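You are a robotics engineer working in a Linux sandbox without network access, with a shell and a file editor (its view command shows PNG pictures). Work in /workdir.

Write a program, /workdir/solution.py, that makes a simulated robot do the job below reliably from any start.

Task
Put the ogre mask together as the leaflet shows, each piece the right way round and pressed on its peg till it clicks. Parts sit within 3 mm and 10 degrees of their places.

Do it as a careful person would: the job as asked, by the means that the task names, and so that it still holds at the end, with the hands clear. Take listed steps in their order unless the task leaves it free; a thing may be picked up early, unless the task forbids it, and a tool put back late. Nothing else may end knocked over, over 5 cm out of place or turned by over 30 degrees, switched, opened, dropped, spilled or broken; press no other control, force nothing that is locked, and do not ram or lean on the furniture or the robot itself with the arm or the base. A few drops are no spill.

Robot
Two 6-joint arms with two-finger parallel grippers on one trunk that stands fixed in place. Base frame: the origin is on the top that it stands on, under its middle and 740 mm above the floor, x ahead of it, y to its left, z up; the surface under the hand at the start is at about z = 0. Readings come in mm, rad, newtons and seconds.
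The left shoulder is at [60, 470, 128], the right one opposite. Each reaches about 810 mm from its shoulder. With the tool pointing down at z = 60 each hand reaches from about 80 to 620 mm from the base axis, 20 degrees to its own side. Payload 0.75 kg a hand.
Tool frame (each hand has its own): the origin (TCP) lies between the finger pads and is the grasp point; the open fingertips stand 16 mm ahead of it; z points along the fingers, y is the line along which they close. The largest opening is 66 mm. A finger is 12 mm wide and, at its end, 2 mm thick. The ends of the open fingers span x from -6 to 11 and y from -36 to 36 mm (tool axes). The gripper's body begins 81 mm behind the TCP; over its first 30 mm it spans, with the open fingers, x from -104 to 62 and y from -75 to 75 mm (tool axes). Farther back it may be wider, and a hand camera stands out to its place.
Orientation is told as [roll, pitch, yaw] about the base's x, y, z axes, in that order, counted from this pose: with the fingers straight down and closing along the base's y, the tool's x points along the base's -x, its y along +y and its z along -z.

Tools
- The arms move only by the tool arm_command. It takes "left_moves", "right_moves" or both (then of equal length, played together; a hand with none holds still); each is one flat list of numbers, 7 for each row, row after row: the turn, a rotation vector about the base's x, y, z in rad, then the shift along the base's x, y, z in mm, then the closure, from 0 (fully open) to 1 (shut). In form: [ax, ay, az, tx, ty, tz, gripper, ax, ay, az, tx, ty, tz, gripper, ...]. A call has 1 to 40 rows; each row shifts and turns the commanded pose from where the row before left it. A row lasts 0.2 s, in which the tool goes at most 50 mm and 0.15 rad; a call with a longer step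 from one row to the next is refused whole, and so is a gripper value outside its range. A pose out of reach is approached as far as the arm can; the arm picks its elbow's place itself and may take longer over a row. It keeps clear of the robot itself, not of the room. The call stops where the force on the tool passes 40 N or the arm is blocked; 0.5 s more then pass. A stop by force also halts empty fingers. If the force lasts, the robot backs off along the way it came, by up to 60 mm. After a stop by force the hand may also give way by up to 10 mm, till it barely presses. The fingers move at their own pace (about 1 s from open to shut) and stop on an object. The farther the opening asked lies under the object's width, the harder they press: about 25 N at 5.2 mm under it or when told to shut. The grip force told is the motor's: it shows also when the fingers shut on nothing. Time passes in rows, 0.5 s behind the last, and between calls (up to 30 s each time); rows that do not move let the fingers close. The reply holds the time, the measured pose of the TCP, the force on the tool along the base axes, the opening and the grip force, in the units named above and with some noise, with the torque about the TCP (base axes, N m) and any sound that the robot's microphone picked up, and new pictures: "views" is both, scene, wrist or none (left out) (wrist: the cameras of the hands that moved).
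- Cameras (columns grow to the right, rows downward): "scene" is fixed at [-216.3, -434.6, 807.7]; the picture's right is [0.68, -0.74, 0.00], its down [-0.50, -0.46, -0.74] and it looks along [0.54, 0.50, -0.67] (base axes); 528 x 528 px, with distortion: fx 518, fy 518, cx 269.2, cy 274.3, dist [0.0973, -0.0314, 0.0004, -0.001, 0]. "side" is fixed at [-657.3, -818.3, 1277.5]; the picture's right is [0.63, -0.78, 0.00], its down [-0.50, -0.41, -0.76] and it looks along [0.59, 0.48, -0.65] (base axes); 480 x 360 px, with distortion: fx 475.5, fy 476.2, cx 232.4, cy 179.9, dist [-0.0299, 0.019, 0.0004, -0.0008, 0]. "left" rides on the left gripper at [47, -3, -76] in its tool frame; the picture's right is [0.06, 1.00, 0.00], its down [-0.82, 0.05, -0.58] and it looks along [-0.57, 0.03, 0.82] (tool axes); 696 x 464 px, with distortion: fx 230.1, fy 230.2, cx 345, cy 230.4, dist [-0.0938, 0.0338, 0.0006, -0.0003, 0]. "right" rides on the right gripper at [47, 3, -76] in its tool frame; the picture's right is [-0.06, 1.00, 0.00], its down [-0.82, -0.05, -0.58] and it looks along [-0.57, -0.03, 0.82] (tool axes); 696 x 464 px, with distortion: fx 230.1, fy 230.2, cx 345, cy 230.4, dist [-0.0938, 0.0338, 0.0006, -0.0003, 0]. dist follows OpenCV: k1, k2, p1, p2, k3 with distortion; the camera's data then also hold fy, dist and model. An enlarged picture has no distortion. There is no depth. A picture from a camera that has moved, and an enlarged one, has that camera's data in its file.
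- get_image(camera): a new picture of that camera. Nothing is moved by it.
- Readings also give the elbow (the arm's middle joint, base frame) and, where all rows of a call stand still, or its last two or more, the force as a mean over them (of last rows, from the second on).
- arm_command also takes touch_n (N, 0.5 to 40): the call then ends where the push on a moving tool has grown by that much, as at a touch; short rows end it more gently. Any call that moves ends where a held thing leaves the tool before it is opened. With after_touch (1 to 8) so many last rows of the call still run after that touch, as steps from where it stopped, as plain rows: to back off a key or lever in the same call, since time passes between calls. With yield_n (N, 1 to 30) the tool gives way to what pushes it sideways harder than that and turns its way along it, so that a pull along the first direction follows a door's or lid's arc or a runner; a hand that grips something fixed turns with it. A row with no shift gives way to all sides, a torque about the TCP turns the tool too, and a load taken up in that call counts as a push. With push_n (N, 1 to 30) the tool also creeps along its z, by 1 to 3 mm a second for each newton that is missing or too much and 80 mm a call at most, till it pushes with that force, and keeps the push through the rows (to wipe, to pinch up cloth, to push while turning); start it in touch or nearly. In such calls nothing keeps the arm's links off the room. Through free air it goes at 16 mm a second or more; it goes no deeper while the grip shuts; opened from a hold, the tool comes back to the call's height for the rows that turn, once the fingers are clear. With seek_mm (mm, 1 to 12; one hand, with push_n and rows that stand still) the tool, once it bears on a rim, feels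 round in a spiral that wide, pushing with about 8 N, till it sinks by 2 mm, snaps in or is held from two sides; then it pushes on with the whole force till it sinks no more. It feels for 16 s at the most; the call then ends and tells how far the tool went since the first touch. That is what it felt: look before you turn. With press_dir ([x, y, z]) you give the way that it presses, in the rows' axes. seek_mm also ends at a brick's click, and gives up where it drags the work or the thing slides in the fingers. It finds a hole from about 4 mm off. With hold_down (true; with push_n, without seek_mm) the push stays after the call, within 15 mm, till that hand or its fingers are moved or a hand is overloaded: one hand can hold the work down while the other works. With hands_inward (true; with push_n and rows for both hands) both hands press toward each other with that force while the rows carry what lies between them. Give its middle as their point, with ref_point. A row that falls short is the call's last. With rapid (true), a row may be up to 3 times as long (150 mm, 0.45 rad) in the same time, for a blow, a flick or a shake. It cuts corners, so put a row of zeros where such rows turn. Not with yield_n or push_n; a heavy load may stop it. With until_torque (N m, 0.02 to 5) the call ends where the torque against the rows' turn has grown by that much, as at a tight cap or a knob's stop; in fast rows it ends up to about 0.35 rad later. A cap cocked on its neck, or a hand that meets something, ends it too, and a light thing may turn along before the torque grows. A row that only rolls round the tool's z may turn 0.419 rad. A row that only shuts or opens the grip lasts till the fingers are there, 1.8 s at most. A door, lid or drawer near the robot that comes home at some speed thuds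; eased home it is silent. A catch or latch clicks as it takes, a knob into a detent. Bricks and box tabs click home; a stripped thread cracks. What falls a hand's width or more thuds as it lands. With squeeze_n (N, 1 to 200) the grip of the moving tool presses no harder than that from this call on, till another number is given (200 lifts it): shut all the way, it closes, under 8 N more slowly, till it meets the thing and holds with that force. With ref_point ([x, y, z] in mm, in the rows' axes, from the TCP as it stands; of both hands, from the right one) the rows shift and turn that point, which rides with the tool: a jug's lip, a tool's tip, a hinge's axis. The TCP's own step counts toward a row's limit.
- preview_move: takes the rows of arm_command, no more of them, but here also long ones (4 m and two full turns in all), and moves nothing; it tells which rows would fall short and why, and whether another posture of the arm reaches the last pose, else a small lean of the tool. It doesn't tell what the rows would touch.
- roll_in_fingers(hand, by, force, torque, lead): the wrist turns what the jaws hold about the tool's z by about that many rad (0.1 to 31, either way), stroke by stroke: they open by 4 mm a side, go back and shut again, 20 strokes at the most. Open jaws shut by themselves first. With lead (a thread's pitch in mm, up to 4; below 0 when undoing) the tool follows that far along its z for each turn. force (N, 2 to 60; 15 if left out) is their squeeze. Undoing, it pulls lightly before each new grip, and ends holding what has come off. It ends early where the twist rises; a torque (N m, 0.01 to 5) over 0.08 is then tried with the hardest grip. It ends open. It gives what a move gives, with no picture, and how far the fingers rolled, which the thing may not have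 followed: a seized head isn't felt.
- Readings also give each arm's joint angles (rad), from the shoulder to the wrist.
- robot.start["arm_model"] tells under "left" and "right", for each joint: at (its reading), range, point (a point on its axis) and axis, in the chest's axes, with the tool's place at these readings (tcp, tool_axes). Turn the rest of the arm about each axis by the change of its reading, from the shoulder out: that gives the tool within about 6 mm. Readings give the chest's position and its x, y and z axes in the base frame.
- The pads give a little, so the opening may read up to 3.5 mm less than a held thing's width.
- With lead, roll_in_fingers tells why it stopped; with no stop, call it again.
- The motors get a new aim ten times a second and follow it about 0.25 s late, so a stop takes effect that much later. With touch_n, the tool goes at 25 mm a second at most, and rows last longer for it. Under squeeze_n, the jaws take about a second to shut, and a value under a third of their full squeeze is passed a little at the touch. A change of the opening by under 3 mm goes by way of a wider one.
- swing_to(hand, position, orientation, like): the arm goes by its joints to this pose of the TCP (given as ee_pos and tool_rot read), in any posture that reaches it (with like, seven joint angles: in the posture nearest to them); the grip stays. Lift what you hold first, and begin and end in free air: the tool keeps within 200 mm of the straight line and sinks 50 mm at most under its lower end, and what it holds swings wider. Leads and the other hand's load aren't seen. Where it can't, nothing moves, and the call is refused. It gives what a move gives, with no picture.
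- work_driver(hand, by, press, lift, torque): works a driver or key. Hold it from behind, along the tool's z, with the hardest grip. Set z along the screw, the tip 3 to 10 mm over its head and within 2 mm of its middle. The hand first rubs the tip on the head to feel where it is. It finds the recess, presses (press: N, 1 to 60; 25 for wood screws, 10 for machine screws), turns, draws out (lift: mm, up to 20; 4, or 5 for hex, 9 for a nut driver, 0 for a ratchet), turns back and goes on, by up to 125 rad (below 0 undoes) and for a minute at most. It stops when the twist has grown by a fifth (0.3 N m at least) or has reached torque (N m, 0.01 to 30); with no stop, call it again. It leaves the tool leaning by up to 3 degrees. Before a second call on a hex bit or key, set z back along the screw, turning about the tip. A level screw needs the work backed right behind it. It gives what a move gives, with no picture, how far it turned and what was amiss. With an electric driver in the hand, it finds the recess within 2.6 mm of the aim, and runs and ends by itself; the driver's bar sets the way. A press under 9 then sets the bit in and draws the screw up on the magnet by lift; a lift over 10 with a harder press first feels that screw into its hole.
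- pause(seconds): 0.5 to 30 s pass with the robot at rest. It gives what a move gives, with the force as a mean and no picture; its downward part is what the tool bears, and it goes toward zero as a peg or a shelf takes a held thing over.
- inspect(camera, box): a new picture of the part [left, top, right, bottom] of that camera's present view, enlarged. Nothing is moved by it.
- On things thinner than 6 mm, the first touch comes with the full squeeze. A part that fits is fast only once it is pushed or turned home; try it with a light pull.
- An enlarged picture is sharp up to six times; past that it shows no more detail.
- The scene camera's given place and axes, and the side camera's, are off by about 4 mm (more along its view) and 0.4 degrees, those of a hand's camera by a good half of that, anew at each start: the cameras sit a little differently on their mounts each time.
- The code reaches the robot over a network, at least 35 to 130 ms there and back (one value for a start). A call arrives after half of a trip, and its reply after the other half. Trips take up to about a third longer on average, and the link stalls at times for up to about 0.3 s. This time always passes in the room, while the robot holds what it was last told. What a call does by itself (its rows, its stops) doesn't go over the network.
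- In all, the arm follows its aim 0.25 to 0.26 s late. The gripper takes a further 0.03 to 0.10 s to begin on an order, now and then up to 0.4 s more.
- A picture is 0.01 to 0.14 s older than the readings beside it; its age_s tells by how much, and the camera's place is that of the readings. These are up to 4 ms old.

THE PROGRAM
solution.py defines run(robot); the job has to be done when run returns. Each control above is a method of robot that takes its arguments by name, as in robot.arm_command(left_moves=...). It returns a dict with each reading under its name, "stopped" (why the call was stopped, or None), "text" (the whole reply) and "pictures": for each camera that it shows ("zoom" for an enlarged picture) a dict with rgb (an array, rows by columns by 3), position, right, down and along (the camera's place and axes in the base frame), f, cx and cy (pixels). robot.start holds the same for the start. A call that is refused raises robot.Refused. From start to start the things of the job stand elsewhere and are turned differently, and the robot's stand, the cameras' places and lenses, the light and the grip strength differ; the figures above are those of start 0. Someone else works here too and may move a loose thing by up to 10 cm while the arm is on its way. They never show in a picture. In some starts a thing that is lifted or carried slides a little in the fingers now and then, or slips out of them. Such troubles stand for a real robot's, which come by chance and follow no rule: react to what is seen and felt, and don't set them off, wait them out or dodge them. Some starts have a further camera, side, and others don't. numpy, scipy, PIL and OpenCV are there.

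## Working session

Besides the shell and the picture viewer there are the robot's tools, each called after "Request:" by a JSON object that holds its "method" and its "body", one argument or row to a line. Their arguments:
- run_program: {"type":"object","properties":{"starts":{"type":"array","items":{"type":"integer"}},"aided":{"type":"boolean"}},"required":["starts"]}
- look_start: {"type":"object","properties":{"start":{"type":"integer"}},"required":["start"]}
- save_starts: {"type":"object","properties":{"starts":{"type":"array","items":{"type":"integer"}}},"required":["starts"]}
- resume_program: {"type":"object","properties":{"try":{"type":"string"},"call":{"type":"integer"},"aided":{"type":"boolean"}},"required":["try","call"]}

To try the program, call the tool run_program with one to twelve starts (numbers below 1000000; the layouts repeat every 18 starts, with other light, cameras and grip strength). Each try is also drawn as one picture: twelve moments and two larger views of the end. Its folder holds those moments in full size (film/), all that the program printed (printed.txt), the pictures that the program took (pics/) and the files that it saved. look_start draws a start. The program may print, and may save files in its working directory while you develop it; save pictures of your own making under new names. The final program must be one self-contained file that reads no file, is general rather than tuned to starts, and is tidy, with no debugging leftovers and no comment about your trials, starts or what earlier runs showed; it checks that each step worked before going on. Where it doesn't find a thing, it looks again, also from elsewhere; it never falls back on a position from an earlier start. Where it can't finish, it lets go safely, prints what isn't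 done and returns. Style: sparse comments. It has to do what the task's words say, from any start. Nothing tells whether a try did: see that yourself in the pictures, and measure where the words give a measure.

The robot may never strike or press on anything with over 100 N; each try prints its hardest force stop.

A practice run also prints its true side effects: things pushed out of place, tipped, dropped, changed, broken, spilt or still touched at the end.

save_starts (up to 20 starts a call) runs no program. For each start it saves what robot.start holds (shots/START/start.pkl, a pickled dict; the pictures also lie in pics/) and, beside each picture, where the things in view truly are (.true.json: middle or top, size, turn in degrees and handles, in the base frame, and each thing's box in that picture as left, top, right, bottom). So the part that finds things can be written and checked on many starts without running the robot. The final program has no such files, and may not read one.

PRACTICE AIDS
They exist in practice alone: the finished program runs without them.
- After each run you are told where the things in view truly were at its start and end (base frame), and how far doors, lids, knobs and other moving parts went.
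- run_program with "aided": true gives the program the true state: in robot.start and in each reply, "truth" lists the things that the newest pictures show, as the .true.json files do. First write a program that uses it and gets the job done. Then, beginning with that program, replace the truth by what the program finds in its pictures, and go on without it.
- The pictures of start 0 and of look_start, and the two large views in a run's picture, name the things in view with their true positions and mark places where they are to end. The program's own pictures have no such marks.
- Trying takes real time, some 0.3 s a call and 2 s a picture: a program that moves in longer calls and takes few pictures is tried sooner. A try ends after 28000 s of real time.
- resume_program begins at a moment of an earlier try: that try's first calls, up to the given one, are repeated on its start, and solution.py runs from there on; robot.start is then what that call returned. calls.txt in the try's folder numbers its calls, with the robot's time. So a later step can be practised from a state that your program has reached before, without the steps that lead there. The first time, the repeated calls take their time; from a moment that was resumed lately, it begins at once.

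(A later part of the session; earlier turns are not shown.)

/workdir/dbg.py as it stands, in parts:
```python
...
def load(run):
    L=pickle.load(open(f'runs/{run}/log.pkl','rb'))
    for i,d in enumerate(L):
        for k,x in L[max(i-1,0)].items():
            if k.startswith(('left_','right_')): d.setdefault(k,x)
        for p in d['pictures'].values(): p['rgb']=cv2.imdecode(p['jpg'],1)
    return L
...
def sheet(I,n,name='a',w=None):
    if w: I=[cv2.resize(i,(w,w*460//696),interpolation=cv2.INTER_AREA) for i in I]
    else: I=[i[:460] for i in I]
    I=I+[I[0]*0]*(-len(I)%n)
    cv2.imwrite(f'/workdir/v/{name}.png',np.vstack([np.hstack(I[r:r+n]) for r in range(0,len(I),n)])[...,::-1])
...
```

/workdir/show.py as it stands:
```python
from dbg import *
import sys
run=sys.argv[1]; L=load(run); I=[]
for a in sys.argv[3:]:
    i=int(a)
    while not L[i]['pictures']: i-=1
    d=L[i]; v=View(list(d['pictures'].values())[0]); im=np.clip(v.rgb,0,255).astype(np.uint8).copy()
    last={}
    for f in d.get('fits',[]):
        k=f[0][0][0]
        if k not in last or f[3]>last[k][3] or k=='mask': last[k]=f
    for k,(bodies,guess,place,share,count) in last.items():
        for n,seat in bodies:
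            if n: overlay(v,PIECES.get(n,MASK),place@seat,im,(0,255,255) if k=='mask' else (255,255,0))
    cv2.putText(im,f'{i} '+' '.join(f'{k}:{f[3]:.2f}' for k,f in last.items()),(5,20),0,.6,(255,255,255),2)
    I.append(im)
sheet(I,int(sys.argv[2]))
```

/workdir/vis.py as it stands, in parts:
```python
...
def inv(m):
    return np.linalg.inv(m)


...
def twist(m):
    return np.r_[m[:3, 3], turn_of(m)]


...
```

Request:
{"method": "run_program", "body": {
  "starts": [13,14,15,16,17,18,24,26],
  "aided": true
}}

```text
start 13: the program ran to its end; ended at 702 s after 540 calls; force stops 0; side effects: none; picture: runs/022_start13/film.png
truly, at the start (base frame, mm): ogre mask middle [244.0, -142.0, 19.0], turned -104.0 degrees; carved nose middle [328.0, 50.0, 15.0], turned -99.0 degrees; round eye middle [375.0, 247.0, 10.0], turned -76.0 degrees; round eye middle [481.0, 226.0, 10.0], turned -9.0 degrees; gilt diadem middle [412.0, 72.0, 12.0], turned -98.0 degrees; eyebrow middle [100.0, 4.0, 8.0], turned 163.0 degrees; eyebrow middle [226.0, 193.0, 8.0], turned 162.0 degrees; fanged mouth middle [150.0, 265.0, 8.0], turned -128.0 degrees; moustache middle [333.0, 160.0, 8.0], turned -99.0 degrees; ear ornament middle [512.0, 133.0, 10.0], turned -106.0 degrees; ear ornament middle [386.0, 346.0, 10.0], turned 31.0 degrees; brow jewel middle [313.0, 325.0, 8.0], turned -20.0 degrees; leaflet middle [583.0, -159.0, 133.0], turned -99.0 degrees
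truly, at the end (base frame, mm): ogre mask middle [243.0, -145.0, 19.0], turned -105.0 degrees; carved nose middle [244.0, -145.0, 45.0], turned -105.0 degrees; round eye middle [275.0, -118.0, 40.0], turned -92.0 degrees; round eye middle [258.0, -184.0, 40.0], turned -25.0 degrees; gilt diadem middle [335.0, -169.0, 42.0], turned -105.0 degrees; eyebrow middle [287.0, -193.0, 38.0], turned -105.0 degrees; eyebrow middle [305.0, -124.0, 38.0], turned -101.0 degrees; fanged mouth middle [172.0, -126.0, 38.0], turned -105.0 degrees; moustache middle [213.0, 43.0, 8.0], turned -99.0 degrees; ear ornament middle [512.0, 133.0, 10.0], turned -106.0 degrees; ear ornament middle [386.0, 346.0, 10.0], turned 31.0 degrees; brow jewel middle [313.0, 325.0, 8.0], turned -20.0 degrees; leaflet middle [583.0, -159.0, 133.0], turned -99.0 degrees; enamel tin middle [518.0, -569.0, 26.0], turned -99.0 degrees; enamel tin middle [586.0, -525.0, 26.0], turned -99.0 degrees; desk fan speed dial middle [539.0, 679.0, 202.0], turned to 0.0 degrees (shut 0.0, open 120.0)
truly, parts that move: desk fan speed dial turns from 0 (shut) to 120 (open) degrees: 0 at the start, 0 to 0 on the way, 0 at the end
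Not done: moustache, ear ornament, ear ornament, jewel (the moustache is not where it was).
cpu 87 mounted 7 setbacks 8 ['see_piece: the moustache is not where it was', 'see_piece: the moustache is not where it was', 'see_piece: the moustache is not where it was', 'see_piece: the moustache is not where it was']

start 14: the program ran to its end; ended at 890 s after 613 calls; force stops 0; side effects: none; picture: runs/022_start14/film.png
truly, at the start (base frame, mm): ogre mask middle [276.0, -107.0, 19.0], turned -110.0 degrees; carved nose middle [427.0, 49.0, 15.0], turned -121.0 degrees; round eye middle [339.0, 143.0, 10.0], turned -31.0 degrees; round eye middle [510.0, 134.0, 10.0], turned -97.0 degrees; gilt diadem middle [421.0, 187.0, 12.0], turned 143.0 degrees; eyebrow middle [72.0, 32.0, 8.0], turned -54.0 degrees; eyebrow middle [179.0, 136.0, 8.0], turned -141.0 degrees; fanged mouth middle [170.0, 310.0, 8.0], turned 143.0 degrees; moustache middle [495.0, 287.0, 8.0], turned -138.0 degrees; ear ornament middle [348.0, 290.0, 10.0], turned 85.0 degrees; ear ornament middle [573.0, 206.0, 10.0], turned -11.0 degrees; brow jewel middle [230.0, 174.0, 8.0], turned 137.0 degrees; leaflet middle [583.0, -159.0, 133.0], turned -99.0 degrees; desk fan speed dial middle [539.0, 679.0, 202.0], turned to 0.0 degrees (shut 0.0, open 120.0); desk fan middle [608.0, 667.0, 355.0], turned -99.0 degrees; desk fan vanes middle [567.0, 674.0, 420.0], turned to 0.0 degrees (shut 0.0, open 180.0)
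truly, at the end (base frame, mm): ogre mask middle [275.0, -109.0, 19.0], turned -111.0 degrees; carved nose middle [275.0, -109.0, 45.0], turned -111.0 degrees; round eye middle [309.0, -86.0, 40.0], turned -51.0 degrees; round eye middle [285.0, -149.0, 40.0], turned -121.0 degrees; gilt diadem middle [364.0, -143.0, 42.0], turned -111.0 degrees; eyebrow middle [313.0, -162.0, 38.0], turned -111.0 degrees; eyebrow middle [339.0, -95.0, 38.0], turned -112.0 degrees; fanged mouth middle [206.0, -83.0, 38.0], turned -111.0 degrees; moustache middle [179.0, 31.0, 8.0], turned -109.0 degrees; ear ornament middle [348.0, 290.0, 10.0], turned 85.0 degrees; ear ornament middle [573.0, 206.0, 10.0], turned -11.0 degrees; brow jewel middle [230.0, 174.0, 8.0], turned 137.0 degrees; leaflet middle [583.0, -159.0, 133.0], turned -99.0 degrees; enamel tin middle [518.0, -569.0, 26.0], turned -99.0 degrees; enamel tin middle [586.0, -525.0, 26.0], turned -99.0 degrees; enamel tin middle [500.0, -678.0, 26.0], turned -99.0 degrees
truly, parts that move: desk fan speed dial turns from 0 (shut) to 120 (open) degrees: 0 at the start, 0 to 0 on the way, 0 at the end; desk fan vanes turns from 0 (shut) to 180 (open) degrees: 0 at the start, 0 to 0 on the way, 0 at the end
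Not done: moustache, ear ornament, ear ornament, jewel (the moustache is not where it was).
cpu 94 mounted 7 setbacks 8 ['see_piece: the moustache is not where it was', 'see_piece: the moustache is not where it was', 'see_piece: the moustache is not where it was', 'see_piece: the moustache is not where it was']

start 15: the program ran to its end; ended at 1108 s after 799 calls; force stops 0; side effects: none; picture: runs/022_start15/film.png
truly, at the start (base frame, mm): ogre mask middle [282.0, -88.0, 19.0], turned -119.0 degrees; carved nose middle [405.0, 354.0, 15.0], turned -6.0 degrees; round eye middle [168.0, 116.0, 10.0], turned 91.0 degrees; round eye middle [331.0, 143.0, 10.0], turned -178.0 degrees; gilt diadem middle [429.0, 91.0, 12.0], turned -89.0 degrees; eyebrow middle [517.0, 348.0, 8.0], turned -136.0 degrees; eyebrow middle [165.0, 248.0, 8.0], turned -156.0 degrees; fanged mouth middle [294.0, 387.0, 8.0], turned 67.0 degrees; moustache middle [365.0, 299.0, 8.0], turned 139.0 degrees; ear ornament middle [456.0, 217.0, 10.0], turned -83.0 degrees; ear ornament middle [560.0, 198.0, 10.0], turned -28.0 degrees; brow jewel middle [253.0, 227.0, 8.0], turned -48.0 degrees; leaflet middle [619.0, -124.0, 133.0], turned -99.0 degrees
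truly, at the end (base frame, mm): ogre mask middle [283.0, -90.0, 19.0], turned -119.0 degrees; carved nose middle [283.0, -91.0, 45.0], turned -119.0 degrees; round eye middle [287.0, -132.0, 40.0], turned 62.0 degrees; round eye middle [320.0, -72.0, 40.0], turned 153.0 degrees; gilt diadem middle [366.0, -137.0, 42.0], turned -119.0 degrees; eyebrow middle [348.0, -86.0, 38.0], turned -120.0 degrees; eyebrow middle [313.0, -149.0, 38.0], turned -119.0 degrees; fanged mouth middle [218.0, -55.0, 38.0], turned -116.0 degrees; moustache middle [248.0, -71.0, 38.0], turned -119.0 degrees; ear ornament middle [332.0, -15.0, 24.0], turned -120.0 degrees; ear ornament middle [244.0, -172.0, 24.0], turned -118.0 degrees; brow jewel middle [361.0, -134.0, 53.0], turned -77.0 degrees; enamel tin middle [553.0, -534.0, 26.0], turned -99.0 degrees; enamel tin middle [621.0, -489.0, 26.0], turned -99.0 degrees; leaflet middle [619.0, -124.0, 133.0], turned -99.0 degrees; enamel tin middle [535.0, -642.0, 26.0], turned -99.0 degrees
truly, parts that move: desk fan speed dial turns from 0 (shut) to 120 (open) degrees: 0 at the start, 0 to 0 on the way, 0 at the end
The mask is put together.
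cpu 102 mounted 11 setbacks 0 []

start 16: the program ran to its end; ended at 958 s after 728 calls; force stops 0; side effects: none; picture: runs/022_start16/film.png
truly, at the start (base frame, mm): ogre mask middle [268.0, -118.0, 19.0], turned -89.0 degrees; carved nose middle [328.0, 50.0, 15.0], turned -99.0 degrees; round eye middle [122.0, 100.0, 10.0], turned -4.0 degrees; round eye middle [438.0, 227.0, 10.0], turned -18.0 degrees; gilt diadem middle [414.0, 71.0, 12.0], turned -99.0 degrees; eyebrow middle [469.0, 169.0, 8.0], turned 58.0 degrees; eyebrow middle [177.0, 301.0, 8.0], turned -37.0 degrees; fanged mouth middle [320.0, 356.0, 8.0], turned -67.0 degrees; moustache middle [329.0, 201.0, 8.0], turned -111.0 degrees; ear ornament middle [214.0, 182.0, 10.0], turned 63.0 degrees; ear ornament middle [428.0, 326.0, 10.0], turned 10.0 degrees; brow jewel middle [582.0, 198.0, 8.0], turned 56.0 degrees; leaflet middle [583.0, -159.0, 133.0], turned -99.0 degrees
truly, at the end (base frame, mm): ogre mask middle [265.0, -121.0, 19.0], turned -90.0 degrees; carved nose middle [266.0, -121.0, 45.0], turned -90.0 degrees; round eye middle [289.0, -155.0, 40.0], turned -35.0 degrees; round eye middle [289.0, -87.0, 40.0], turned -19.0 degrees; gilt diadem middle [361.0, -122.0, 42.0], turned -90.0 degrees; eyebrow middle [320.0, -157.0, 38.0], turned -90.0 degrees; eyebrow middle [320.0, -85.0, 38.0], turned -91.0 degrees; fanged mouth middle [191.0, -121.0, 38.0], turned -91.0 degrees; moustache middle [225.0, -121.0, 38.0], turned -90.0 degrees; ear ornament middle [271.0, -211.0, 24.0], turned -89.0 degrees; ear ornament middle [272.0, -31.0, 24.0], turned -90.0 degrees; brow jewel middle [354.0, -122.0, 53.0], turned 27.0 degrees; leaflet middle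 [583.0, -159.0, 133.0], turned -99.0 degrees; enamel tin middle [518.0, -569.0, 26.0], turned -99.0 degrees; desk fan speed dial middle [539.0, 679.0, 202.0], turned to 0.0 degrees (shut 0.0, open 120.0); enamel tin middle [500.0, -678.0, 26.0], turned -99.0 degrees
truly, parts that move: desk fan speed dial turns from 0 (shut) to 120 (open) degrees: 0 at the start, 0 to 0 on the way, 0 at the end; desk fan vanes turns from 0 (shut) to 180 (open) degrees: 0 at the start, 0 to 0 on the way, 0 at the end
The mask is put together.
cpu 99 mounted 11 setbacks 0 []

start 17: the program ran to its end; ended at 937 s after 710 calls; force stops 0; side effects: none; picture: runs/022_start17/film.png
truly, at the start (base frame, mm): ogre mask middle [305.0, -94.0, 19.0], turned -108.0 degrees; carved nose middle [362.0, 120.0, 15.0], turned -125.0 degrees; round eye middle [160.0, 325.0, 10.0], turned -117.0 degrees; round eye middle [242.0, 282.0, 10.0], turned 110.0 degrees; gilt diadem middle [548.0, 172.0, 12.0], turned -139.0 degrees; eyebrow middle [477.0, 368.0, 8.0], turned -46.0 degrees; eyebrow middle [146.0, 129.0, 8.0], turned -101.0 degrees; fanged mouth middle [140.0, 39.0, 8.0], turned -38.0 degrees; moustache middle [599.0, 346.0, 8.0], turned 121.0 degrees; ear ornament middle [493.0, 264.0, 10.0], turned 135.0 degrees; ear ornament middle [436.0, 175.0, 10.0], turned 120.0 degrees; brow jewel middle [345.0, 194.0, 8.0], turned 128.0 degrees; leaflet middle [619.0, -124.0, 133.0], turned -99.0 degrees
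truly, at the end (base frame, mm): ogre mask middle [305.0, -96.0, 19.0], turned -108.0 degrees; carved nose middle [306.0, -96.0, 45.0], turned -108.0 degrees; round eye middle [338.0, -71.0, 40.0], turned -134.0 degrees; round eye middle [317.0, -135.0, 40.0], turned 93.0 degrees; gilt diadem middle [396.0, -125.0, 42.0], turned -108.0 degrees; eyebrow middle [368.0, -78.0, 38.0], turned -109.0 degrees; eyebrow middle [346.0, -147.0, 38.0], turned -108.0 degrees; fanged mouth middle [235.0, -73.0, 38.0], turned -108.0 degrees; moustache middle [267.0, -83.0, 38.0], turned -108.0 degrees; ear ornament middle [338.0, -12.0, 24.0], turned 74.0 degrees; ear ornament middle [283.0, -183.0, 24.0], turned 72.0 degrees; brow jewel middle [390.0, -123.0, 53.0], turned 111.0 degrees; enamel tin middle [553.0, -534.0, 26.0], turned -99.0 degrees; enamel tin middle [621.0, -489.0, 26.0], turned -99.0 degrees; leaflet middle [619.0, -124.0, 133.0], turned -99.0 degrees; enamel tin middle [535.0, -642.0, 26.0], turned -99.0 degrees
The mask is put together.
cpu 95 mounted 11 setbacks 0 []

start 18: the program ran to its end; ended at 1009 s after 766 calls; force stops 0; side effects: none; picture: runs/022_start18/film.png
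truly, at the start (base frame, mm): ogre mask middle [309.0, -107.0, 19.0], turned -99.0 degrees; carved nose middle [151.0, 45.0, 15.0], turned -160.0 degrees; round eye middle [370.0, 213.0, 10.0], turned 22.0 degrees; round eye middle [517.0, 334.0, 10.0], turned -64.0 degrees; gilt diadem middle [451.0, 108.0, 12.0], turned -90.0 degrees; eyebrow middle [102.0, 284.0, 8.0], turned -143.0 degrees; eyebrow middle [317.0, 281.0, 8.0], turned 120.0 degrees; fanged mouth middle [280.0, 241.0, 8.0], turned 141.0 degrees; moustache middle [665.0, 238.0, 8.0], turned -15.0 degrees; ear ornament middle [362.0, 352.0, 10.0], turned 98.0 degrees; ear ornament middle [507.0, 189.0, 10.0], turned 36.0 degrees; brow jewel middle [313.0, 149.0, 8.0], turned -17.0 degrees; enamel tin middle [553.0, -534.0, 26.0], turned -99.0 degrees; enamel tin middle [535.0, -642.0, 26.0], turned -99.0 degrees; enamel tin middle [621.0, -489.0, 26.0], turned -99.0 degrees; enamel tin middle [603.0, -598.0, 26.0], turned -99.0 degrees
truly, at the end (base frame, mm): ogre mask middle [308.0, -108.0, 19.0], turned -99.0 degrees; carved nose middle [309.0, -109.0, 45.0], turned -99.0 degrees; round eye middle [327.0, -146.0, 40.0], turned 21.0 degrees; round eye middle [338.0, -79.0, 40.0], turned -71.0 degrees; gilt diadem middle [403.0, -124.0, 42.0], turned -99.0 degrees; eyebrow middle [357.0, -153.0, 38.0], turned -100.0 degrees; eyebrow middle [368.0, -82.0, 38.0], turned -100.0 degrees; fanged mouth middle [236.0, -97.0, 38.0], turned -99.0 degrees; moustache middle [269.0, -102.0, 38.0], turned -99.0 degrees; ear ornament middle [329.0, -21.0, 24.0], turned 82.0 degrees; ear ornament middle [300.0, -198.0, 24.0], turned -99.0 degrees; brow jewel middle [396.0, -123.0, 53.0], turned -24.0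 degrees; enamel tin middle [553.0, -534.0, 26.0], turned -99.0 degrees; enamel tin middle [621.0, -489.0, 26.0], turned -99.0 degrees; leaflet middle [619.0, -124.0, 133.0], turned -99.0 degrees; enamel tin middle [535.0, -642.0, 26.0], turned -99.0 degrees
The mask is put together.
cpu 99 mounted 11 setbacks 2 ['see_piece: the eye is not where it was', 'mount: the piece has slid in the fingers']

start 24: the program ran to its end; ended at 423 s after 271 calls; force stops 0; side effects: none; picture: runs/022_start24/film.png
truly, at the start (base frame, mm): ogre mask middle [270.0, -124.0, 19.0], turned -111.0 degrees; carved nose middle [580.0, 238.0, 15.0], turned -82.0 degrees; round eye middle [204.0, 250.0, 10.0], turned 173.0 degrees; round eye middle [120.0, 313.0, 10.0], turned 64.0 degrees; gilt diadem middle [458.0, 106.0, 12.0], turned 75.0 degrees; eyebrow middle [144.0, 34.0, 8.0], turned -161.0 degrees; eyebrow middle [510.0, 200.0, 8.0], turned 108.0 degrees; fanged mouth middle [231.0, 174.0, 8.0], turned -163.0 degrees; moustache middle [355.0, 157.0, 8.0], turned -106.0 degrees; ear ornament middle [95.0, 134.0, 10.0], turned -81.0 degrees; ear ornament middle [407.0, 289.0, 10.0], turned 18.0 degrees; brow jewel middle [329.0, 241.0, 8.0], turned -136.0 degrees; desk fan speed dial middle [539.0, 679.0, 202.0], turned to 0.0 degrees (shut 0.0, open 120.0); leaflet middle [583.0, -159.0, 133.0], turned -99.0 degrees; desk fan middle [608.0, 667.0, 355.0], turned -99.0 degrees; desk fan vanes middle [567.0, 674.0, 420.0], turned to 0.0 degrees (shut 0.0, open 180.0)
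truly, at the end (base frame, mm): ogre mask middle [270.0, -124.0, 19.0], turned -111.0 degrees; carved nose middle [454.0, 259.0, 11.0], turned -92.0 degrees; round eye middle [204.0, 250.0, 10.0], turned 173.0 degrees; round eye middle [120.0, 313.0, 10.0], turned 64.0 degrees; gilt diadem middle [458.0, 106.0, 12.0], turned 75.0 degrees; eyebrow middle [144.0, 34.0, 8.0], turned -161.0 degrees; eyebrow middle [510.0, 200.0, 8.0], turned 108.0 degrees; fanged mouth middle [231.0, 174.0, 8.0], turned -163.0 degrees; moustache middle [355.0, 157.0, 8.0], turned -106.0 degrees; ear ornament middle [95.0, 134.0, 10.0], turned -81.0 degrees; ear ornament middle [409.0, 288.0, 10.0], turned 19.0 degrees; brow jewel middle [329.0, 241.0, 8.0], turned -136.0 degrees; leaflet middle [583.0, -159.0, 133.0], turned -99.0 degrees; enamel tin middle [518.0, -569.0, 26.0], turned -99.0 degrees; enamel tin middle [586.0, -525.0, 26.0], turned -99.0 degrees; enamel tin middle [500.0, -678.0, 26.0], turned -99.0 degrees
truly, parts that move: desk fan speed dial turns from 0 (shut) to 120 (open) degrees: 0 at the start, 0 to 0 on the way, 0 at the end; desk fan vanes turns from 0 (shut) to 180 (open) degrees: 0 at the start, 0 to 0 on the way, 0 at the end
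Not done: nose, eye, eye, diadem, eyebrow, eyebrow, mouth, moustache, ear ornament, ear ornament, jewel (the fingers came down on something).
cpu 96 mounted 0 setbacks 8 ['put_down: stopped in row 13 (left hand): the held thing left the tool;', 'pick: the fingers came down on something', 'see_piece: the nose is not where it was', 'fetch: no nose is to be seen']

start 26: the program ran to its end; ended at 893 s after 587 calls; force stops 0; side effects: none; picture: runs/022_start26/film.png
truly, at the start (base frame, mm): ogre mask middle [280.0, -110.0, 19.0], turned -99.0 degrees; carved nose middle [99.0, 108.0, 15.0], turned 137.0 degrees; round eye middle [119.0, -13.0, 10.0], turned -91.0 degrees; round eye middle [220.0, 175.0, 10.0], turned -172.0 degrees; gilt diadem middle [421.0, 67.0, 12.0], turned -104.0 degrees; eyebrow middle [248.0, 35.0, 8.0], turned -105.0 degrees; eyebrow middle [288.0, 309.0, 8.0], turned 154.0 degrees; fanged mouth middle [125.0, 259.0, 8.0], turned 12.0 degrees; moustache middle [447.0, 221.0, 8.0], turned -135.0 degrees; ear ornament middle [515.0, 146.0, 10.0], turned 165.0 degrees; ear ornament middle [445.0, 358.0, 10.0], turned 154.0 degrees; brow jewel middle [377.0, 258.0, 8.0], turned 85.0 degrees; leaflet middle [579.0, -156.0, 133.0], turned -97.0 degrees; desk fan speed dial middle [539.0, 679.0, 202.0], turned to 0.0 degrees (shut 0.0, open 120.0); desk fan middle [608.0, 667.0, 355.0], turned -99.0 degrees
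truly, at the end (base frame, mm): ogre mask middle [280.0, -112.0, 19.0], turned -99.0 degrees; carved nose middle [281.0, -112.0, 45.0], turned -99.0 degrees; round eye middle [298.0, -149.0, 40.0], turned -132.0 degrees; round eye middle [309.0, -82.0, 40.0], turned 178.0 degrees; gilt diadem middle [374.0, -128.0, 42.0], turned -100.0 degrees; eyebrow middle [328.0, -156.0, 38.0], turned -100.0 degrees; eyebrow middle [340.0, -85.0, 38.0], turned -100.0 degrees; fanged mouth middle [207.0, -100.0, 38.0], turned -100.0 degrees; moustache middle [217.0, 44.0, 8.0], turned -107.0 degrees; ear ornament middle [515.0, 146.0, 10.0], turned 165.0 degrees; ear ornament middle [445.0, 358.0, 10.0], turned 154.0 degrees; brow jewel middle [377.0, 258.0, 8.0], turned 85.0 degrees; leaflet middle [579.0, -156.0, 133.0], turned -97.0 degrees; enamel tin middle [518.0, -569.0, 26.0], turned -99.0 degrees; enamel tin middle [586.0, -525.0, 26.0], turned -99.0 degrees; desk fan speed dial middle [539.0, 679.0, 202.0], turned to 0.0 degrees (shut 0.0, open 120.0)
truly, parts that move: desk fan speed dial turns from 0 (shut) to 120 (open) degrees: 0 at the start, 0 to 0 on the way, 0 at the end
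Not done: moustache, ear ornament, ear ornament, jewel (the moustache is not where it was).
cpu 109 mounted 7 setbacks 8 ['see_piece: the moustache is not where it was', 'see_piece: the moustache is not where it was', 'see_piece: the moustache is not where it was', 'see_piece: the moustache is not where it was']
```

```bash
cd /workdir; for s in 13 14 26; do echo == $s; grep -A28 "> fetch moustache" runs/022_start$s/trace.txt | head -30 | cut -c1-170; done
```

```text
== 13
 425 > fetch moustache <0.0 -38.0 0.0 | 0.0 0.0 0.0>
 425  > bring_near moustache<342.3 159.9 0.0 | 0.0 0.0 -99.2> ((0.08 <-28.0 -2.2 7.0 | 0.0 0.0 -176.6>))
 425   > pick L moustache<342.3 159.9 0.0 | 0.0 0.0 -99.2> <0.0 -2.2 5.0 | 0.0 0.0 -3.4>
 431    see_piece L moustache<342.3 159.9 0.0 | 0.0 0.0 -99.2> True -> None [1] fit(0.77,369)moustache<342.2 160.0 0.0 | 0.0 0.0 -99.4>
 433    see_piece L moustache<342.2 160.0 0.0 | 0.0 0.0 -99.4> False -> None [1] fit(0.87,411)moustache<342.1 159.9 0.0 | 0.0 0.0 -99.5>
 436    descend L <340.0 160.3 5.0 | 0.0 0.0 -102.9> 1.20 -> 0.53 [3] <0.5 0.8 0.5 | 1.4 -0.8 -0.1>
 439    see_held L -> None [1] fit(0.90,367) w 19.4 grasp <-0.6 -0.8 5.4 | 1.4 -0.8 0.4>
 439   > put_down L <246.0 30.0 0.0 | 0.0 0.0 -99.2>
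 443    see_held L -> None [1] fit(0.92,375) w 19.4 grasp <-0.5 -0.8 7.4 | 1.4 -1.1 0.1>
 448    descend L <246.0 30.0 -1.0 | 0.0 0.0 -99.2> 3 1.50 -> 1.55 [5] <0.0 -0.1 1.6 | 0.8 -0.2 0.3>
 450  > pick R moustache<245.9 30.0 0.0 | 0.0 0.0 -99.0> <-28.0 -2.2 7.0 | 0.0 0.0 -176.6>
 456   > look_round R [245.89  29.98]
 462    spot_pieces R -> None [2] ear (520,133) jewe(322,325) ear (395,347) mous(247,31)
 462   !! see_piece: the moustache is not where it was
 462  !! pick: the moustache is not where it was
 462 !! fetch: the moustache is not where it was
 462 > recover 
 462 > fetch moustache <0.0 -38.0 0.0 | 0.0 0.0 0.0>
 462  > pick R moustache<246.5 31.1 0.0 | 0.0 0.0 -99.0> <-28.0 -2.2 7.0 | 0.0 0.0 -176.6>
 465   > look_round R [246.55  31.12]
 470    spot_pieces R -> None [2] ear (520,134) jewe(322,325) ear (395,347) mous(247,31)
 470   !! see_piece: the moustache is not where it was
 470  !! pick: the moustache is not where it was
 470 !! fetch: the moustache is not where it was
 470 > recover 
 470 > fetch moustache <0.0 -38.0 0.0 | 0.0 0.0 0.0>
 470  > pick R moustache<246.8 31.1 0.0 | 0.0 0.0 -99.0> <-28.0 -2.2 7.0 | 0.0 0.0 -176.6>
 473   > look_round R [246.84  31.06]
 479    spot_pieces R -> None [2] ear (520,134) jewe(322,325) ear (395,347) mous(247,31)
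 479   !! see_piece: the moustache is not where it was
== 14
 472 > fetch moustache <0.0 -38.0 0.0 | 0.0 0.0 0.0>
 472  > bring_near moustache<500.3 287.4 0.0 | 0.0 0.0 -138.0> ((0.05 <-28.0 -2.2 7.0 | 0.0 0.0 -176.6>))
 472   > pick L moustache<500.3 287.4 0.0 | 0.0 0.0 -138.0> <0.0 -2.2 5.0 | 0.0 0.0 176.6>
 477    see_piece L moustache<500.3 287.4 0.0 | 0.0 0.0 -138.0> True -> None [1] fit(0.80,380)moustache<500.4 287.7 0.0 | 0.0 0.0 -138.0>
 479    see_piece L moustache<500.4 287.7 0.0 | 0.0 0.0 -138.0> False -> None [1] fit(0.88,415)moustache<500.4 287.8 0.0 | 0.0 0.0 -138.0>
 482    descend L <498.9 289.4 5.0 | 0.0 0.0 38.5> 1.20 -> -0.15 [3] <0.5 0.0 -0.1 | -0.9 -0.8 -0.0>
 485    see_held L -> None [1] fit(0.94,384) w 19.2 grasp <0.8 -0.9 5.1 | 0.7 1.5 -179.4>
 485   > put_down L <222.0 42.0 0.0 | 0.0 0.0 -138.0>
 489    see_held L -> None [1] fit(0.92,377) w 19.2 grasp <0.9 -0.9 5.2 | 0.6 1.6 -179.4>
 494    descend L <222.0 42.0 -1.0 | 0.0 0.0 -138.0> 3 1.50 -> 1.84 [5] <0.5 -0.1 1.8 | 1.3 -0.4 -0.2>
 496  > pick R moustache<221.5 41.7 0.0 | 0.0 0.0 -138.1> <-28.0 -2.2 7.0 | 0.0 0.0 -176.6>
 501   > look_round R [221.55  41.73]
 506    spot_pieces R -> None [1] jewe(235,174) ear (579,206) ear (354,290) mous(221,42)
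 506   !! see_piece: the moustache is not where it was
 506  !! pick: the moustache is not where it was
 506 !! fetch: the moustache is not where it was
 506 > recover 
 506 > fetch moustache <0.0 -38.0 0.0 | 0.0 0.0 0.0>
 506  > pick R moustache<221.5 41.6 0.0 | 0.0 0.0 -137.9> <-28.0 -2.2 7.0 | 0.0 0.0 -176.6>
 509   > look_round R [221.46  41.61]
 513    spot_pieces R -> None [1] jewe(235,174) ear (579,206) ear (354,290) mous(221,41)
 513   !! see_piece: the moustache is not where it was
 513  !! pick: the moustache is not where it was
 513 !! fetch: the moustache is not where it was
 513 > recover 
 513 > fetch moustache <0.0 -38.0 0.0 | 0.0 0.0 0.0>
 513  > pick R moustache<221.5 41.4 0.0 | 0.0 0.0 -137.9> <-28.0 -2.2 7.0 | 0.0 0.0 -176.6>
 516   > look_round R [221.48  41.4 ]
 519    spot_pieces R -> None [1] jewe(235,174) ear (579,206) ear (354,290) mous(221,41)
 519   !! see_piece: the moustache is not where it was
== 26
 395 > fetch moustache <0.0 -38.0 0.0 | 0.0 0.0 0.0>
 395  > bring_near moustache<453.6 216.9 0.0 | 0.0 0.0 -135.7> ((2.11 <28.0 -2.2 7.0 | 0.0 0.0 -3.4>) (0.09 <-28.0 -2.2 7.0 | 0.0 0.0 -176.6>))
 395   > pick L moustache<453.6 216.9 0.0 | 0.0 0.0 -135.7> <0.0 -2.2 5.0 | 0.0 0.0 176.6>
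 400    see_piece L moustache<453.6 216.9 0.0 | 0.0 0.0 -135.7> True -> None [1] fit(0.82,389)moustache<453.7 217.5 0.0 | 0.0 0.0 -135.5>
 402    see_piece L moustache<453.7 217.5 0.0 | 0.0 0.0 -135.5> False -> None [1] fit(0.94,445)moustache<453.8 217.7 0.0 | 0.0 0.0 -135.4>
 406    descend L <452.2 219.3 5.0 | 0.0 0.0 41.1> 1.20 -> -0.89 [4] <0.2 0.8 -0.9 | -0.8 -0.6 0.0>
 409    see_held L -> None [1] fit(0.98,400) w 19.4 grasp <0.2 -0.8 2.1 | 0.6 0.7 -179.9>
 409   > put_down L <246.0 30.0 0.0 | 0.0 0.0 -135.7>
 413    see_held L -> None [1] fit(0.93,378) w 19.4 grasp <0.1 -0.8 1.8 | 0.5 1.1 -179.9>
 416    descend L <246.0 30.0 -1.0 | 0.0 0.0 -135.7> 3 1.50 -> 1.04 [3] <0.5 0.6 1.0 | -0.2 -0.5 -0.5>
 418  > pick R moustache<246.1 29.2 0.0 | 0.0 0.0 -136.1> <-28.0 -2.2 7.0 | 0.0 0.0 -176.6>
 425   > look_round R [246.06  29.17]
 429    spot_pieces R -> None [1] ear (522,142) jewe(384,255) ear (453,354) mous(245,27)
 429   !! see_piece: the moustache is not where it was
 429  !! pick: the moustache is not where it was
 429 !! fetch: the moustache is not where it was
 429 > recover 
 429 > fetch moustache <0.0 -38.0 0.0 | 0.0 0.0 0.0>
 429  > pick R moustache<244.8 27.4 0.0 | 0.0 0.0 -136.3> <-28.0 -2.2 7.0 | 0.0 0.0 -176.6>
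 432   > look_round R [244.82  27.44]
 436    spot_pieces R -> None [1] ear (522,142) jewe(384,255) ear (453,354) mous(245,28)
 436   !! see_piece: the moustache is not where it was
 436  !! pick: the moustache is not where it was
 436 !! fetch: the moustache is not where it was
 436 > recover 
 436 > fetch moustache <0.0 -38.0 0.0 | 0.0 0.0 0.0>
 436  > pick R moustache<244.6 27.7 0.0 | 0.0 0.0 -136.3> <28.0 -2.2 7.0 | 0.0 0.0 -3.4>
 439   > look_round R [244.61  27.66]
 439   !! see_piece: the moustache is not where it was
 439  !! pick: the moustache is not where it was
```

```bash
cd /workdir; cat dbg.py; python3 - <<'EOF'
from dbg import *
for run,idx in (('022_start13',(455,464)),('022_start14',(500,508)),('022_start26',(424,431))):
    L=load(run)
    for i in idx:
        d=L[i]; print(run,i,d['call'],[(f[3].round(2),round(f[4]),twist(inv(f[1])@f[2]).round(2)) for f in d.get('fits',[])])
EOF
python3 show.py 022_start13 2 455 464; cp v/a.png v/a1.png;  python3 show.py 022_start14 2 500 508; cp v/a.png v/a2.png; python3 -c "
import cv2,numpy as np
cv2.imwrite('v/a.png',np.vstack([cv2.imread('v/a1.png'),cv2.imread('v/a2.png')]))"
```

```text
from vis import *
import pickle
def load(run):
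    L=pickle.load(open(f'runs/{run}/log.pkl','rb'))
    for i,d in enumerate(L):
        for k,x in L[max(i-1,0)].items():
            if k.startswith(('left_','right_')): d.setdefault(k,x)
        for p in d['pictures'].values(): p['rgb']=cv2.imdecode(p['jpg'],1)
    return L
def overlay(view,model,place,im=None,col=(0,255,255)):
    im=np.clip(view.rgb,0,255).astype(np.uint8).copy() if im is None else im
    P=[model.surface(model.edges[None,:,:2])[0]] if len(model.edges) else []
    if model is not MASK: P.append(silhouette(model,view,place)[0])
    for u in view.pixel(carry(place,np.vstack(P))):
        if view.shows(u): cv2.circle(im,tuple(np.round(u*16).astype(int)),18,col,-1,cv2.LINE_AA,4)
    return im
def sheet(I,n,name='a',w=None):
    if w: I=[cv2.resize(i,(w,w*460//696),interpolation=cv2.INTER_AREA) for i in I]
    else: I=[i[:460] for i in I]
    I=I+[I[0]*0]*(-len(I)%n)
    cv2.imwrite(f'/workdir/v/{name}.png',np.vstack([np.hstack(I[r:r+n]) for r in range(0,len(I),n)])[...,::-1])
np.set_printoptions(precision=2,suppress=True,linewidth=170)
import json,glob
NM = {'carved nose': 'nose', 'round eye': 'eye', 'gilt diadem': 'diadem', 'fanged mouth': 'mouth', 'brow jewel': 'jewel', 'ogre mask': 'mask'}
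def truth(i):
    tr={(NM.get(t['name'],t['name']),*t['centre'][:2],t.get('yaw')) for f in glob.glob(f'/workdir/shots/{i%18}/pics/*.true.json') for t in json.load(open(f))['things'] if 'centre' in t}
    out=[]
    for n,x,y,a in sorted(tr,key=lambda t:t[:3]):
        if n=='mask': out.append((n,flat(x,y,30,np.radians(a))))
        elif n in PIECES:
            m=PIECES[n]; c=(m.outline.max(0)+m.outline.min(0))/2; out.append((n,flat(x,y,0,np.radians(a))@flat(-c[0],-c[1],0)))
    return out
PEGS=[np.array(p)*(s,1,1) for p in FLAT_PEGS+[EYE_PEG] for s in (1,-1)]
def hid(v,place,h=None):
    h=v.blank() if h is None else h.copy()
    for p in PEGS:
        o=oval(0,0,5.2,n=12) if abs(p[0])==EYE_PEG[0] else oblong(0,0,7.1,3.5)
        v.cover(h,carry(place,np.vstack([np.c_[o,0*o[:,0]],np.c_[o*.8,0*o[:,0]+8]])+p))
    return h
022_start13 455 get_image [(np.float64(0.27), 126, array([ 3.25, -2.83, -0.99, -0.  , -0.  ,  0.02]))]
022_start13 464 get_image [(np.float64(0.33), 141, array([ 5.37, -2.26, -1.25, -0.  , -0.  ,  0.03]))]
022_start14 500 get_image [(np.float64(0.12), 58, array([ 1.38, -0.8 ,  0.39,  0.  ,  0.  ,  0.03]))]
022_start14 508 get_image [(np.float64(0.22), 99, array([ 4.26, -4.21, -0.51, -0.  , -0.  , -0.01]))]
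022_start26 424 get_image [(np.float64(0.3), 139, array([ 3.33, -4.02, -1.15,  0.  , -0.  , -0.04]))]
022_start26 431 get_image [(np.float64(0.3), 142, array([ 2.61, -3.5 , -0.61,  0.  , -0.  , -0.07]))]
```

View /workdir/v/a.png

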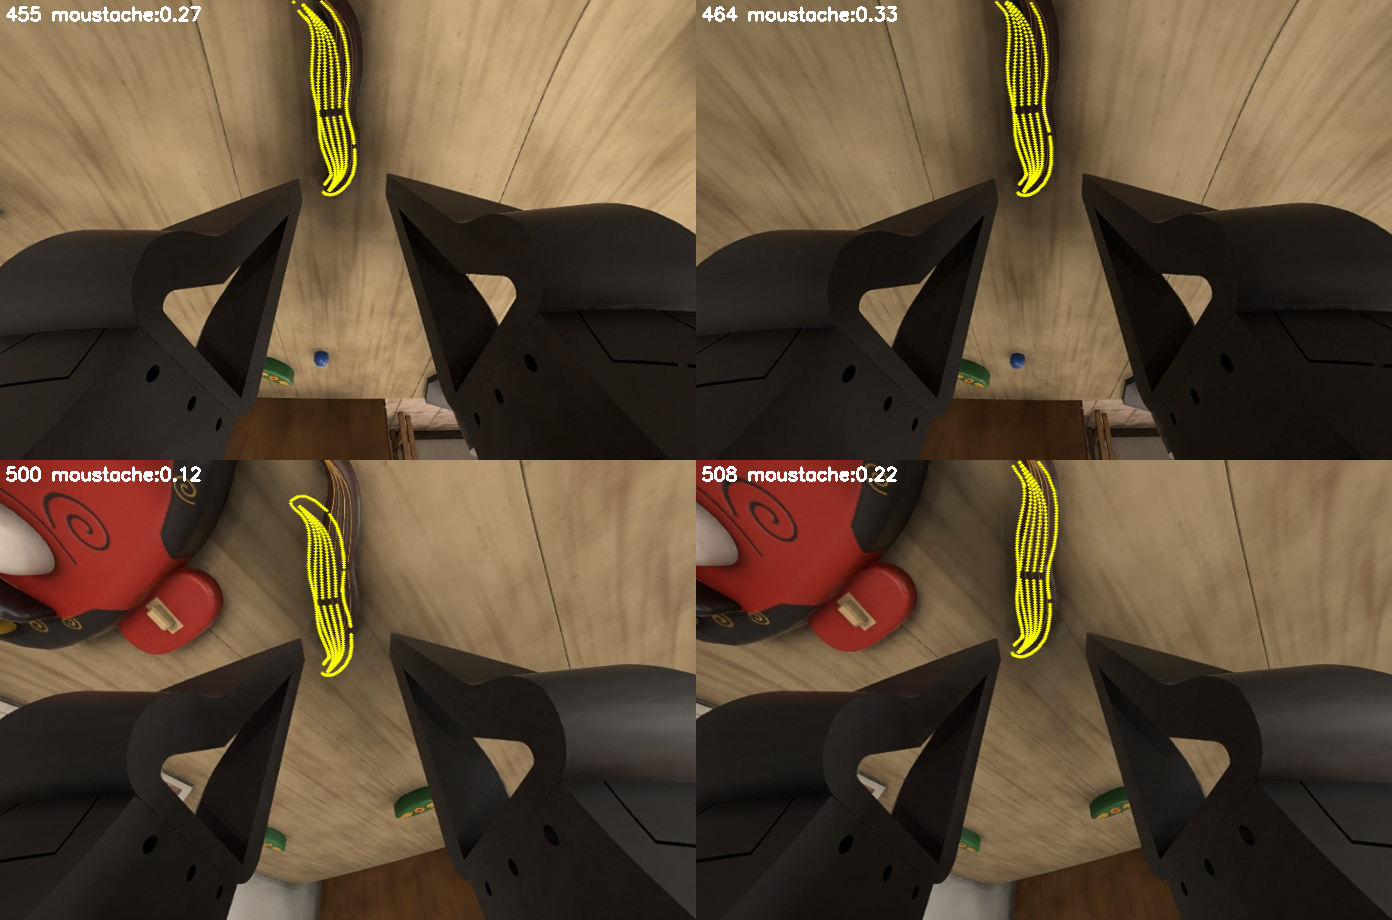

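```bash
cd /workdir; sed -n '/> fetch nose/,$p' runs/022_start24/trace.txt | head -50 | cut -c1-230; python3 - <<'EOF'
from dbg import *
L=load('022_start24')
for i,d in enumerate(L):
    if d.get('stopped'): print(i,d['text'][:900]); print({k:v for k,v in d.items() if k in('heard','left_grip_width','left_ee_pos')}); k=i
for i in range(k-3,k+22):
    d=L[i]; print(i,d['call'],d.get('clock'),d['left_grip_width'],d['left_ee_pos'],[t for t in d.get('truth',[]) if 'nose' in t['name']][:1] if d['pictures'] else '')
EOF
```

```text
  46 > fetch nose <0.0 0.0 0.0 | 0.0 0.0 0.0>
  46  > bring_near nose<577.7 237.5 0.0 | 0.0 0.0 -82.2> ((2.31 <0.0 2.3 6.0 | 0.0 0.0 0.0>) (0.05 <0.0 2.3 6.0 | 0.0 0.0 180.0>))
  46   > pick L nose<577.7 237.5 0.0 | 0.0 0.0 -82.2> <0.0 2.3 5.0 | 0.0 0.0 0.0>
  49    see_piece L nose<577.7 237.5 0.0 | 0.0 0.0 -82.2> True -> None [1] fit(0.98,190)nose<576.5 238.9 0.0 | 0.0 0.0 -81.9>
  51    see_piece L nose<576.5 238.9 0.0 | 0.0 0.0 -81.9> False -> None [1] fit(1.00,194)nose<576.6 238.9 0.0 | 0.0 0.0 -81.9>
  54    descend L <578.8 239.2 5.0 | 0.0 0.0 -81.9> 1.20 -> 0.91 [3] <-0.8 -0.8 0.9 | -0.2 0.1 0.2>
  57    see_held L -> None [1] fit(0.87,140) w 51.3 grasp <-0.7 2.6 6.6 | -0.1 0.1 0.4>
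  57   > put_down L <282.0 18.0 0.0 | 0.0 0.0 -82.2>
  60    ** left stopped in row 13 (left hand): the held thing left the tool; the commanded pose is now the measured one heard=None 
  60   !! put_down: stopped in row 13 (left hand): the held thing left the tool; the commanded pose is now the measured one
  60  !! bring_near: stopped in row 13 (left hand): the held thing left the tool; the commanded pose is now the measured one
  60 !! fetch: stopped in row 13 (left hand): the held thing left the tool; the commanded pose is now the measured one
  60 > recover 
  61  > look_round L [394.32 108.11]
  65   spot_pieces L -> None [1] diad(467,104) ear (95,134) mout(230,174) eyeb(510,201) jewe(328,241) eye(203,250) ear (406,289) eyeb(144,35) mous(354,158) eye(118,313)
  65 > fetch nose <0.0 0.0 0.0 | 0.0 0.0 0.0>
  69  spot_pieces L -> None [2] diad(467,104) ear (95,134) mout(230,174) eyeb(510,201) jewe(328,241) eye(203,250) ear (406,289) eyeb(144,35) mous(354,158) eye(118,313)
  71  spot_pieces L -> None [0] diad(467,104) ear (95,134) mout(230,174) eyeb(510,201) jewe(328,241) eye(203,250) ear (406,289) eyeb(144,35) mous(354,158) eye(118,313)
  76  spot_pieces L -> None [2] diad(467,104) ear (95,134) mout(230,174) eyeb(510,201) jewe(328,241) eye(203,250) ear (406,289) eyeb(144,35) mous(354,158) eye(118,313)
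  81  spot_pieces L -> None [1] diad(467,104) ear (95,134) mout(230,174) eyeb(510,201) jewe(328,241) eye(203,250) ear (406,289) eyeb(144,35) mous(354,158) eye(118,313)
  86  spot_pieces L -> None [3] diad(467,104) ear (95,134) mout(231,174) eyeb(510,201) jewe(328,241) eye(204,250) ear (406,289) eyeb(144,35) mous(354,158) eye(118,313) nose(452,262)
  86  > bring_near nose<452.2 262.1 0.0 | 0.0 0.0 89.9> ((2.31 <0.0 2.3 6.0 | 0.0 0.0 0.0>) (0.05 <0.0 2.3 6.0 | 0.0 0.0 180.0>))
  86   > pick L nose<452.2 262.1 0.0 | 0.0 0.0 89.9> <0.0 2.3 5.0 | 0.0 0.0 180.0>
  90    see_piece L nose<452.2 262.1 0.0 | 0.0 0.0 89.9> True -> None [1] fit(0.56,109)nose<452.4 259.8 0.0 | 0.0 0.0 88.0>
  92    see_piece L nose<452.4 259.8 0.0 | 0.0 0.0 88.0> False -> None [1] fit(0.55,107)nose<452.3 259.3 0.0 | 0.0 0.0 87.5>
  95    descend L <450.0 259.4 5.0 | 0.0 0.0 -92.5> 1.20 -> 13.93 [3] <0.9 0.2 13.9 | 0.3 -1.1 -0.1>
  95   !! pick: the fingers came down on something
  95  !! bring_near: the fingers came down on something
  95 !! fetch: the fingers came down on something
  95 > recover 
  96 > fetch nose <0.0 0.0 0.0 | 0.0 0.0 0.0>
  96  > bring_near nose<452.3 259.3 0.0 | 0.0 0.0 87.5> ((2.31 <0.0 2.3 6.0 | 0.0 0.0 0.0>) (0.05 <0.0 2.3 6.0 | 0.0 0.0 180.0>))
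  96   > pick L nose<452.3 259.3 0.0 | 0.0 0.0 87.5> <0.0 2.3 5.0 | 0.0 0.0 0.0>
 100    > look_round L [452.34 259.33]
 104     spot_pieces L -> None [2] diad(467,104) ear (95,133) mout(231,173) eyeb(510,201) jewe(328,241) eye(203,250) ear (406,289) eyeb(144,34) mous(355,158) eye(118,312)
 104    !! see_piece: the nose is not where it was
 104   !! pick: the nose is not where it was
 104  !! bring_near: the nose is not where it was
 104 !! fetch: the nose is not where it was
 104 > recover 
 104 > fetch nose <0.0 0.0 0.0 | 0.0 0.0 0.0>
 110  spot_pieces L -> None [2] diad(467,104) ear (95,133) mout(231,173) eyeb(510,201) jewe(328,241) eye(203,250) ear (406,289) eyeb(144,34) mous(355,158) eye(118,312)
 112  spot_pieces L -> None [0] diad(467,104) ear (95,133) mout(231,173) eyeb(510,201) jewe(328,241) eye(203,250) ear (406,289) eyeb(144,34) mous(355,158) eye(118,312)
 117  spot_pieces L -> None [2] diad(467,104) ear (95,133) mout(231,173) eyeb(510,201) jewe(328,241) eye(203,250) ear (406,289) eyeb(144,34) mous(355,158) eye(118,312)
 122  spot_pieces L -> None [1] diad(467,104) ear (95,133) mout(231,173) eyeb(510,201) jewe(328,241) eye(203,250) ear (406,289) eyeb(144,34) mous(355,158) eye(118,312)
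 127  spot_pieces L -> None [3] diad(467,104) ear (95,133) mout(231,173) eyeb(510,201) jewe(328,241) eye(203,250) ear (406,289) eyeb(144,34) mous(355,158) eye(118,312)
 131  spot_pieces R -> None [0] diad(467,104) ear (95,133) mout(231,173) eyeb(510,201) jewe(328,241) eye(203,250) ear (406,289) eyeb(144,34) mous(355,158) eye(118,312)
 133  spot_pieces R -> None [0] diad(467,104) ear (95,133) mout(231,173) eyeb(510,201) jewe(328,241) eye(203,250) ear (406,289) eyeb(144,34) mous(355,158) eye(118,312)
 139  spot_pieces L -> None [3] diad(467,104) ear (95,133) mout(231,173) eyeb(510,201) jewe(328,241) eye(203,250) ear (406,289) eyeb(144,34) mous(355,158) eye(118,312)
 144  spot_pieces R -> None [1] diad(467,104) ear (95,133) mout(231,173) eyeb(510,201) jewe(328,241) eye(203,250) ear (406,289) eyeb(144,34) mous(355,158) eye(118,312)
59 clock: 95.2
left_ee_pos: [394.1, 104.9, 85.3]
left_tool_rot: [-0.044, 0.002, -1.452]
left_ft_force: [0.2, 1.7, 0.4]
left_wrist_torque: [0.07, 0.31, 0.04]
left_grip_width: 0.1
left_gripper_force: 13.4
left_joint angles: [0.815, 0.552, 0.0, 1.246, 0.035, 1.37, -0.644]
left_elbow: [200.2, 321.7, 351.5]
right_ee_pos: [299.1, -345.6, 220.9]
right_tool_rot: [0.037, -0.019, 0.401]
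right_ft_force: [0.6, -0.1, -0.4]
right_wrist_torque: [-0.02, 0.01, -0.01]
right_grip_width: 65.9
right_gripper_force: 0.0
right_joint angles: [0.454, -0.309, 0.0, 1.918, 0.035, 1.513, 0.051]
right_elbow: [29.2, -486.3, 433.0]
left joints allow a turn about the tool's z of: [2.269, -3.665]
chest position: [-0.0, -0.1, 127.9]
chest axes: [[1.0, 0.0, 0.0], [0.0, 1.0, 0.0], [0.0, 0.0, 1.0]]
stopped in row 13 (left hand): the held thing left the tool; the commanded pose is now the measured one
{'left_ee_pos': [394.1, 104.9, 85.3], 'left_grip_width': 0.1}
56 inspect None 51.3 [579.2, 237.2, 39.6] [{'name': 'carved nose', 'centre': [579.0, 239.0, 30.0], 'size': [43.0, 52.0, 30.0], 'yaw': -82.0, 'tilt': 1, 'foot_top_z': [15.0, 46.0]}]
57 arm_command 90.9 51.3 [581.5, 236.6, 106.2] 
58 arm_command 91.9 51.3 [579.5, 237.7, 99.9] 
59 arm_command 95.2 0.1 [394.1, 104.9, 85.3] 
60 arm_command 96.8 66.0 [393.4, 103.6, 86.8] 
61 arm_command 98.8 66.0 [393.4, 114.0, 230.4] 
62 arm_command 99.8 66.0 [392.8, 118.5, 225.9] 
63 get_image None 66.0 [392.8, 118.5, 225.9] [{'name': 'carved nose', 'centre': [454.0, 259.0, 11.0], 'size': [43.0, 52.0, 30.0], 'yaw': -92.0, 'tilt': 162, 'foot_top_z': [-12.0, 33.0]}]
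64 inspect None 66.0 [392.8, 118.5, 225.9] [{'name': 'carved nose', 'centre': [454.0, 259.0, 11.0], 'size': [43.0, 52.0, 30.0], 'yaw': -92.0, 'tilt': 162, 'foot_top_z': [-12.0, 33.0]}]
65 arm_command 102.4 66.0 [337.6, 192.6, 289.0] 
66 get_image None 66.0 [337.6, 192.6, 289.0] [{'name': 'carved nose', 'centre': [454.0, 259.0, 11.0], 'size': [43.0, 52.0, 30.0], 'yaw': -92.0, 'tilt': 162, 'foot_top_z': [-12.0, 33.0]}]
67 inspect None 66.0 [337.6, 192.6, 289.0] [{'name': 'carved nose', 'centre': [454.0, 259.0, 11.0], 'size': [43.0, 52.0, 30.0], 'yaw': -92.0, 'tilt': 162, 'foot_top_z': [-12.0, 33.0]}]
68 inspect None 66.0 [337.6, 192.6, 289.0] [{'name': 'carved nose', 'centre': [454.0, 259.0, 11.0], 'size': [43.0, 52.0, 30.0], 'yaw': -92.0, 'tilt': 162, 'foot_top_z': [-12.0, 33.0]}]
69 arm_command 105.4 66.0 [335.8, 117.3, 274.6] 
70 get_image None 66.0 [335.8, 117.3, 274.6] [{'name': 'carved nose', 'centre': [454.0, 259.0, 11.0], 'size': [43.0, 52.0, 30.0], 'yaw': -92.0, 'tilt': 162, 'foot_top_z': [-12.0, 33.0]}]
71 arm_command 108.5 66.0 [355.3, 341.5, 289.1] 
72 arm_command 109.5 66.0 [357.9, 342.1, 284.5] 
73 get_image None 66.0 [357.9, 342.1, 284.5] [{'name': 'carved nose', 'centre': [454.0, 259.0, 11.0], 'size': [43.0, 52.0, 30.0], 'yaw': -92.0, 'tilt': 162, 'foot_top_z': [-12.0, 33.0]}]
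74 inspect None 66.0 [357.9, 342.1, 284.5] [{'name': 'carved nose', 'centre': [454.0, 259.0, 11.0], 'size': [43.0, 52.0, 30.0], 'yaw': -92.0, 'tilt': 162, 'foot_top_z': [-12.0, 33.0]}]
75 inspect None 66.0 [357.9, 342.1, 284.5] [{'name': 'carved nose', 'centre': [454.0, 259.0, 11.0], 'size': [43.0, 52.0, 30.0], 'yaw': -92.0, 'tilt': 162, 'foot_top_z': [-12.0, 33.0]}]
76 arm_command 116.1 66.0 [147.0, 196.1, 223.3] 
77 arm_command 117.1 66.0 [144.6, 195.2, 227.5] 
78 arm_command 118.1 66.0 [142.2, 194.7, 227.6] 
79 get_image None 66.0 [142.2, 194.7, 227.6] [{'name': 'carved nose', 'centre': [454.0, 259.0, 11.0], 'size': [43.0, 52.0, 30.0], 'yaw': -92.0, 'tilt': 162, 'foot_top_z': [-12.0, 33.0]}]
80 inspect None 66.0 [142.2, 194.7, 227.6] [{'name': 'carved nose', 'centre': [454.0, 259.0, 11.0], 'size': [43.0, 52.0, 30.0], 'yaw': -92.0, 'tilt': 162, 'foot_top_z': [-12.0, 33.0]}]
```

```bash
cd /workdir; python3 - <<'EOF'
from dbg import *
L=load('022_start24')
I=[]
for i in (63,84,89,91):
    while not L[i]['pictures']: i+=1
    I.append(list(L[i]['pictures'].values())[0]['rgb'])
sheet(I,2)
EOF
```

```text
(no output)
```

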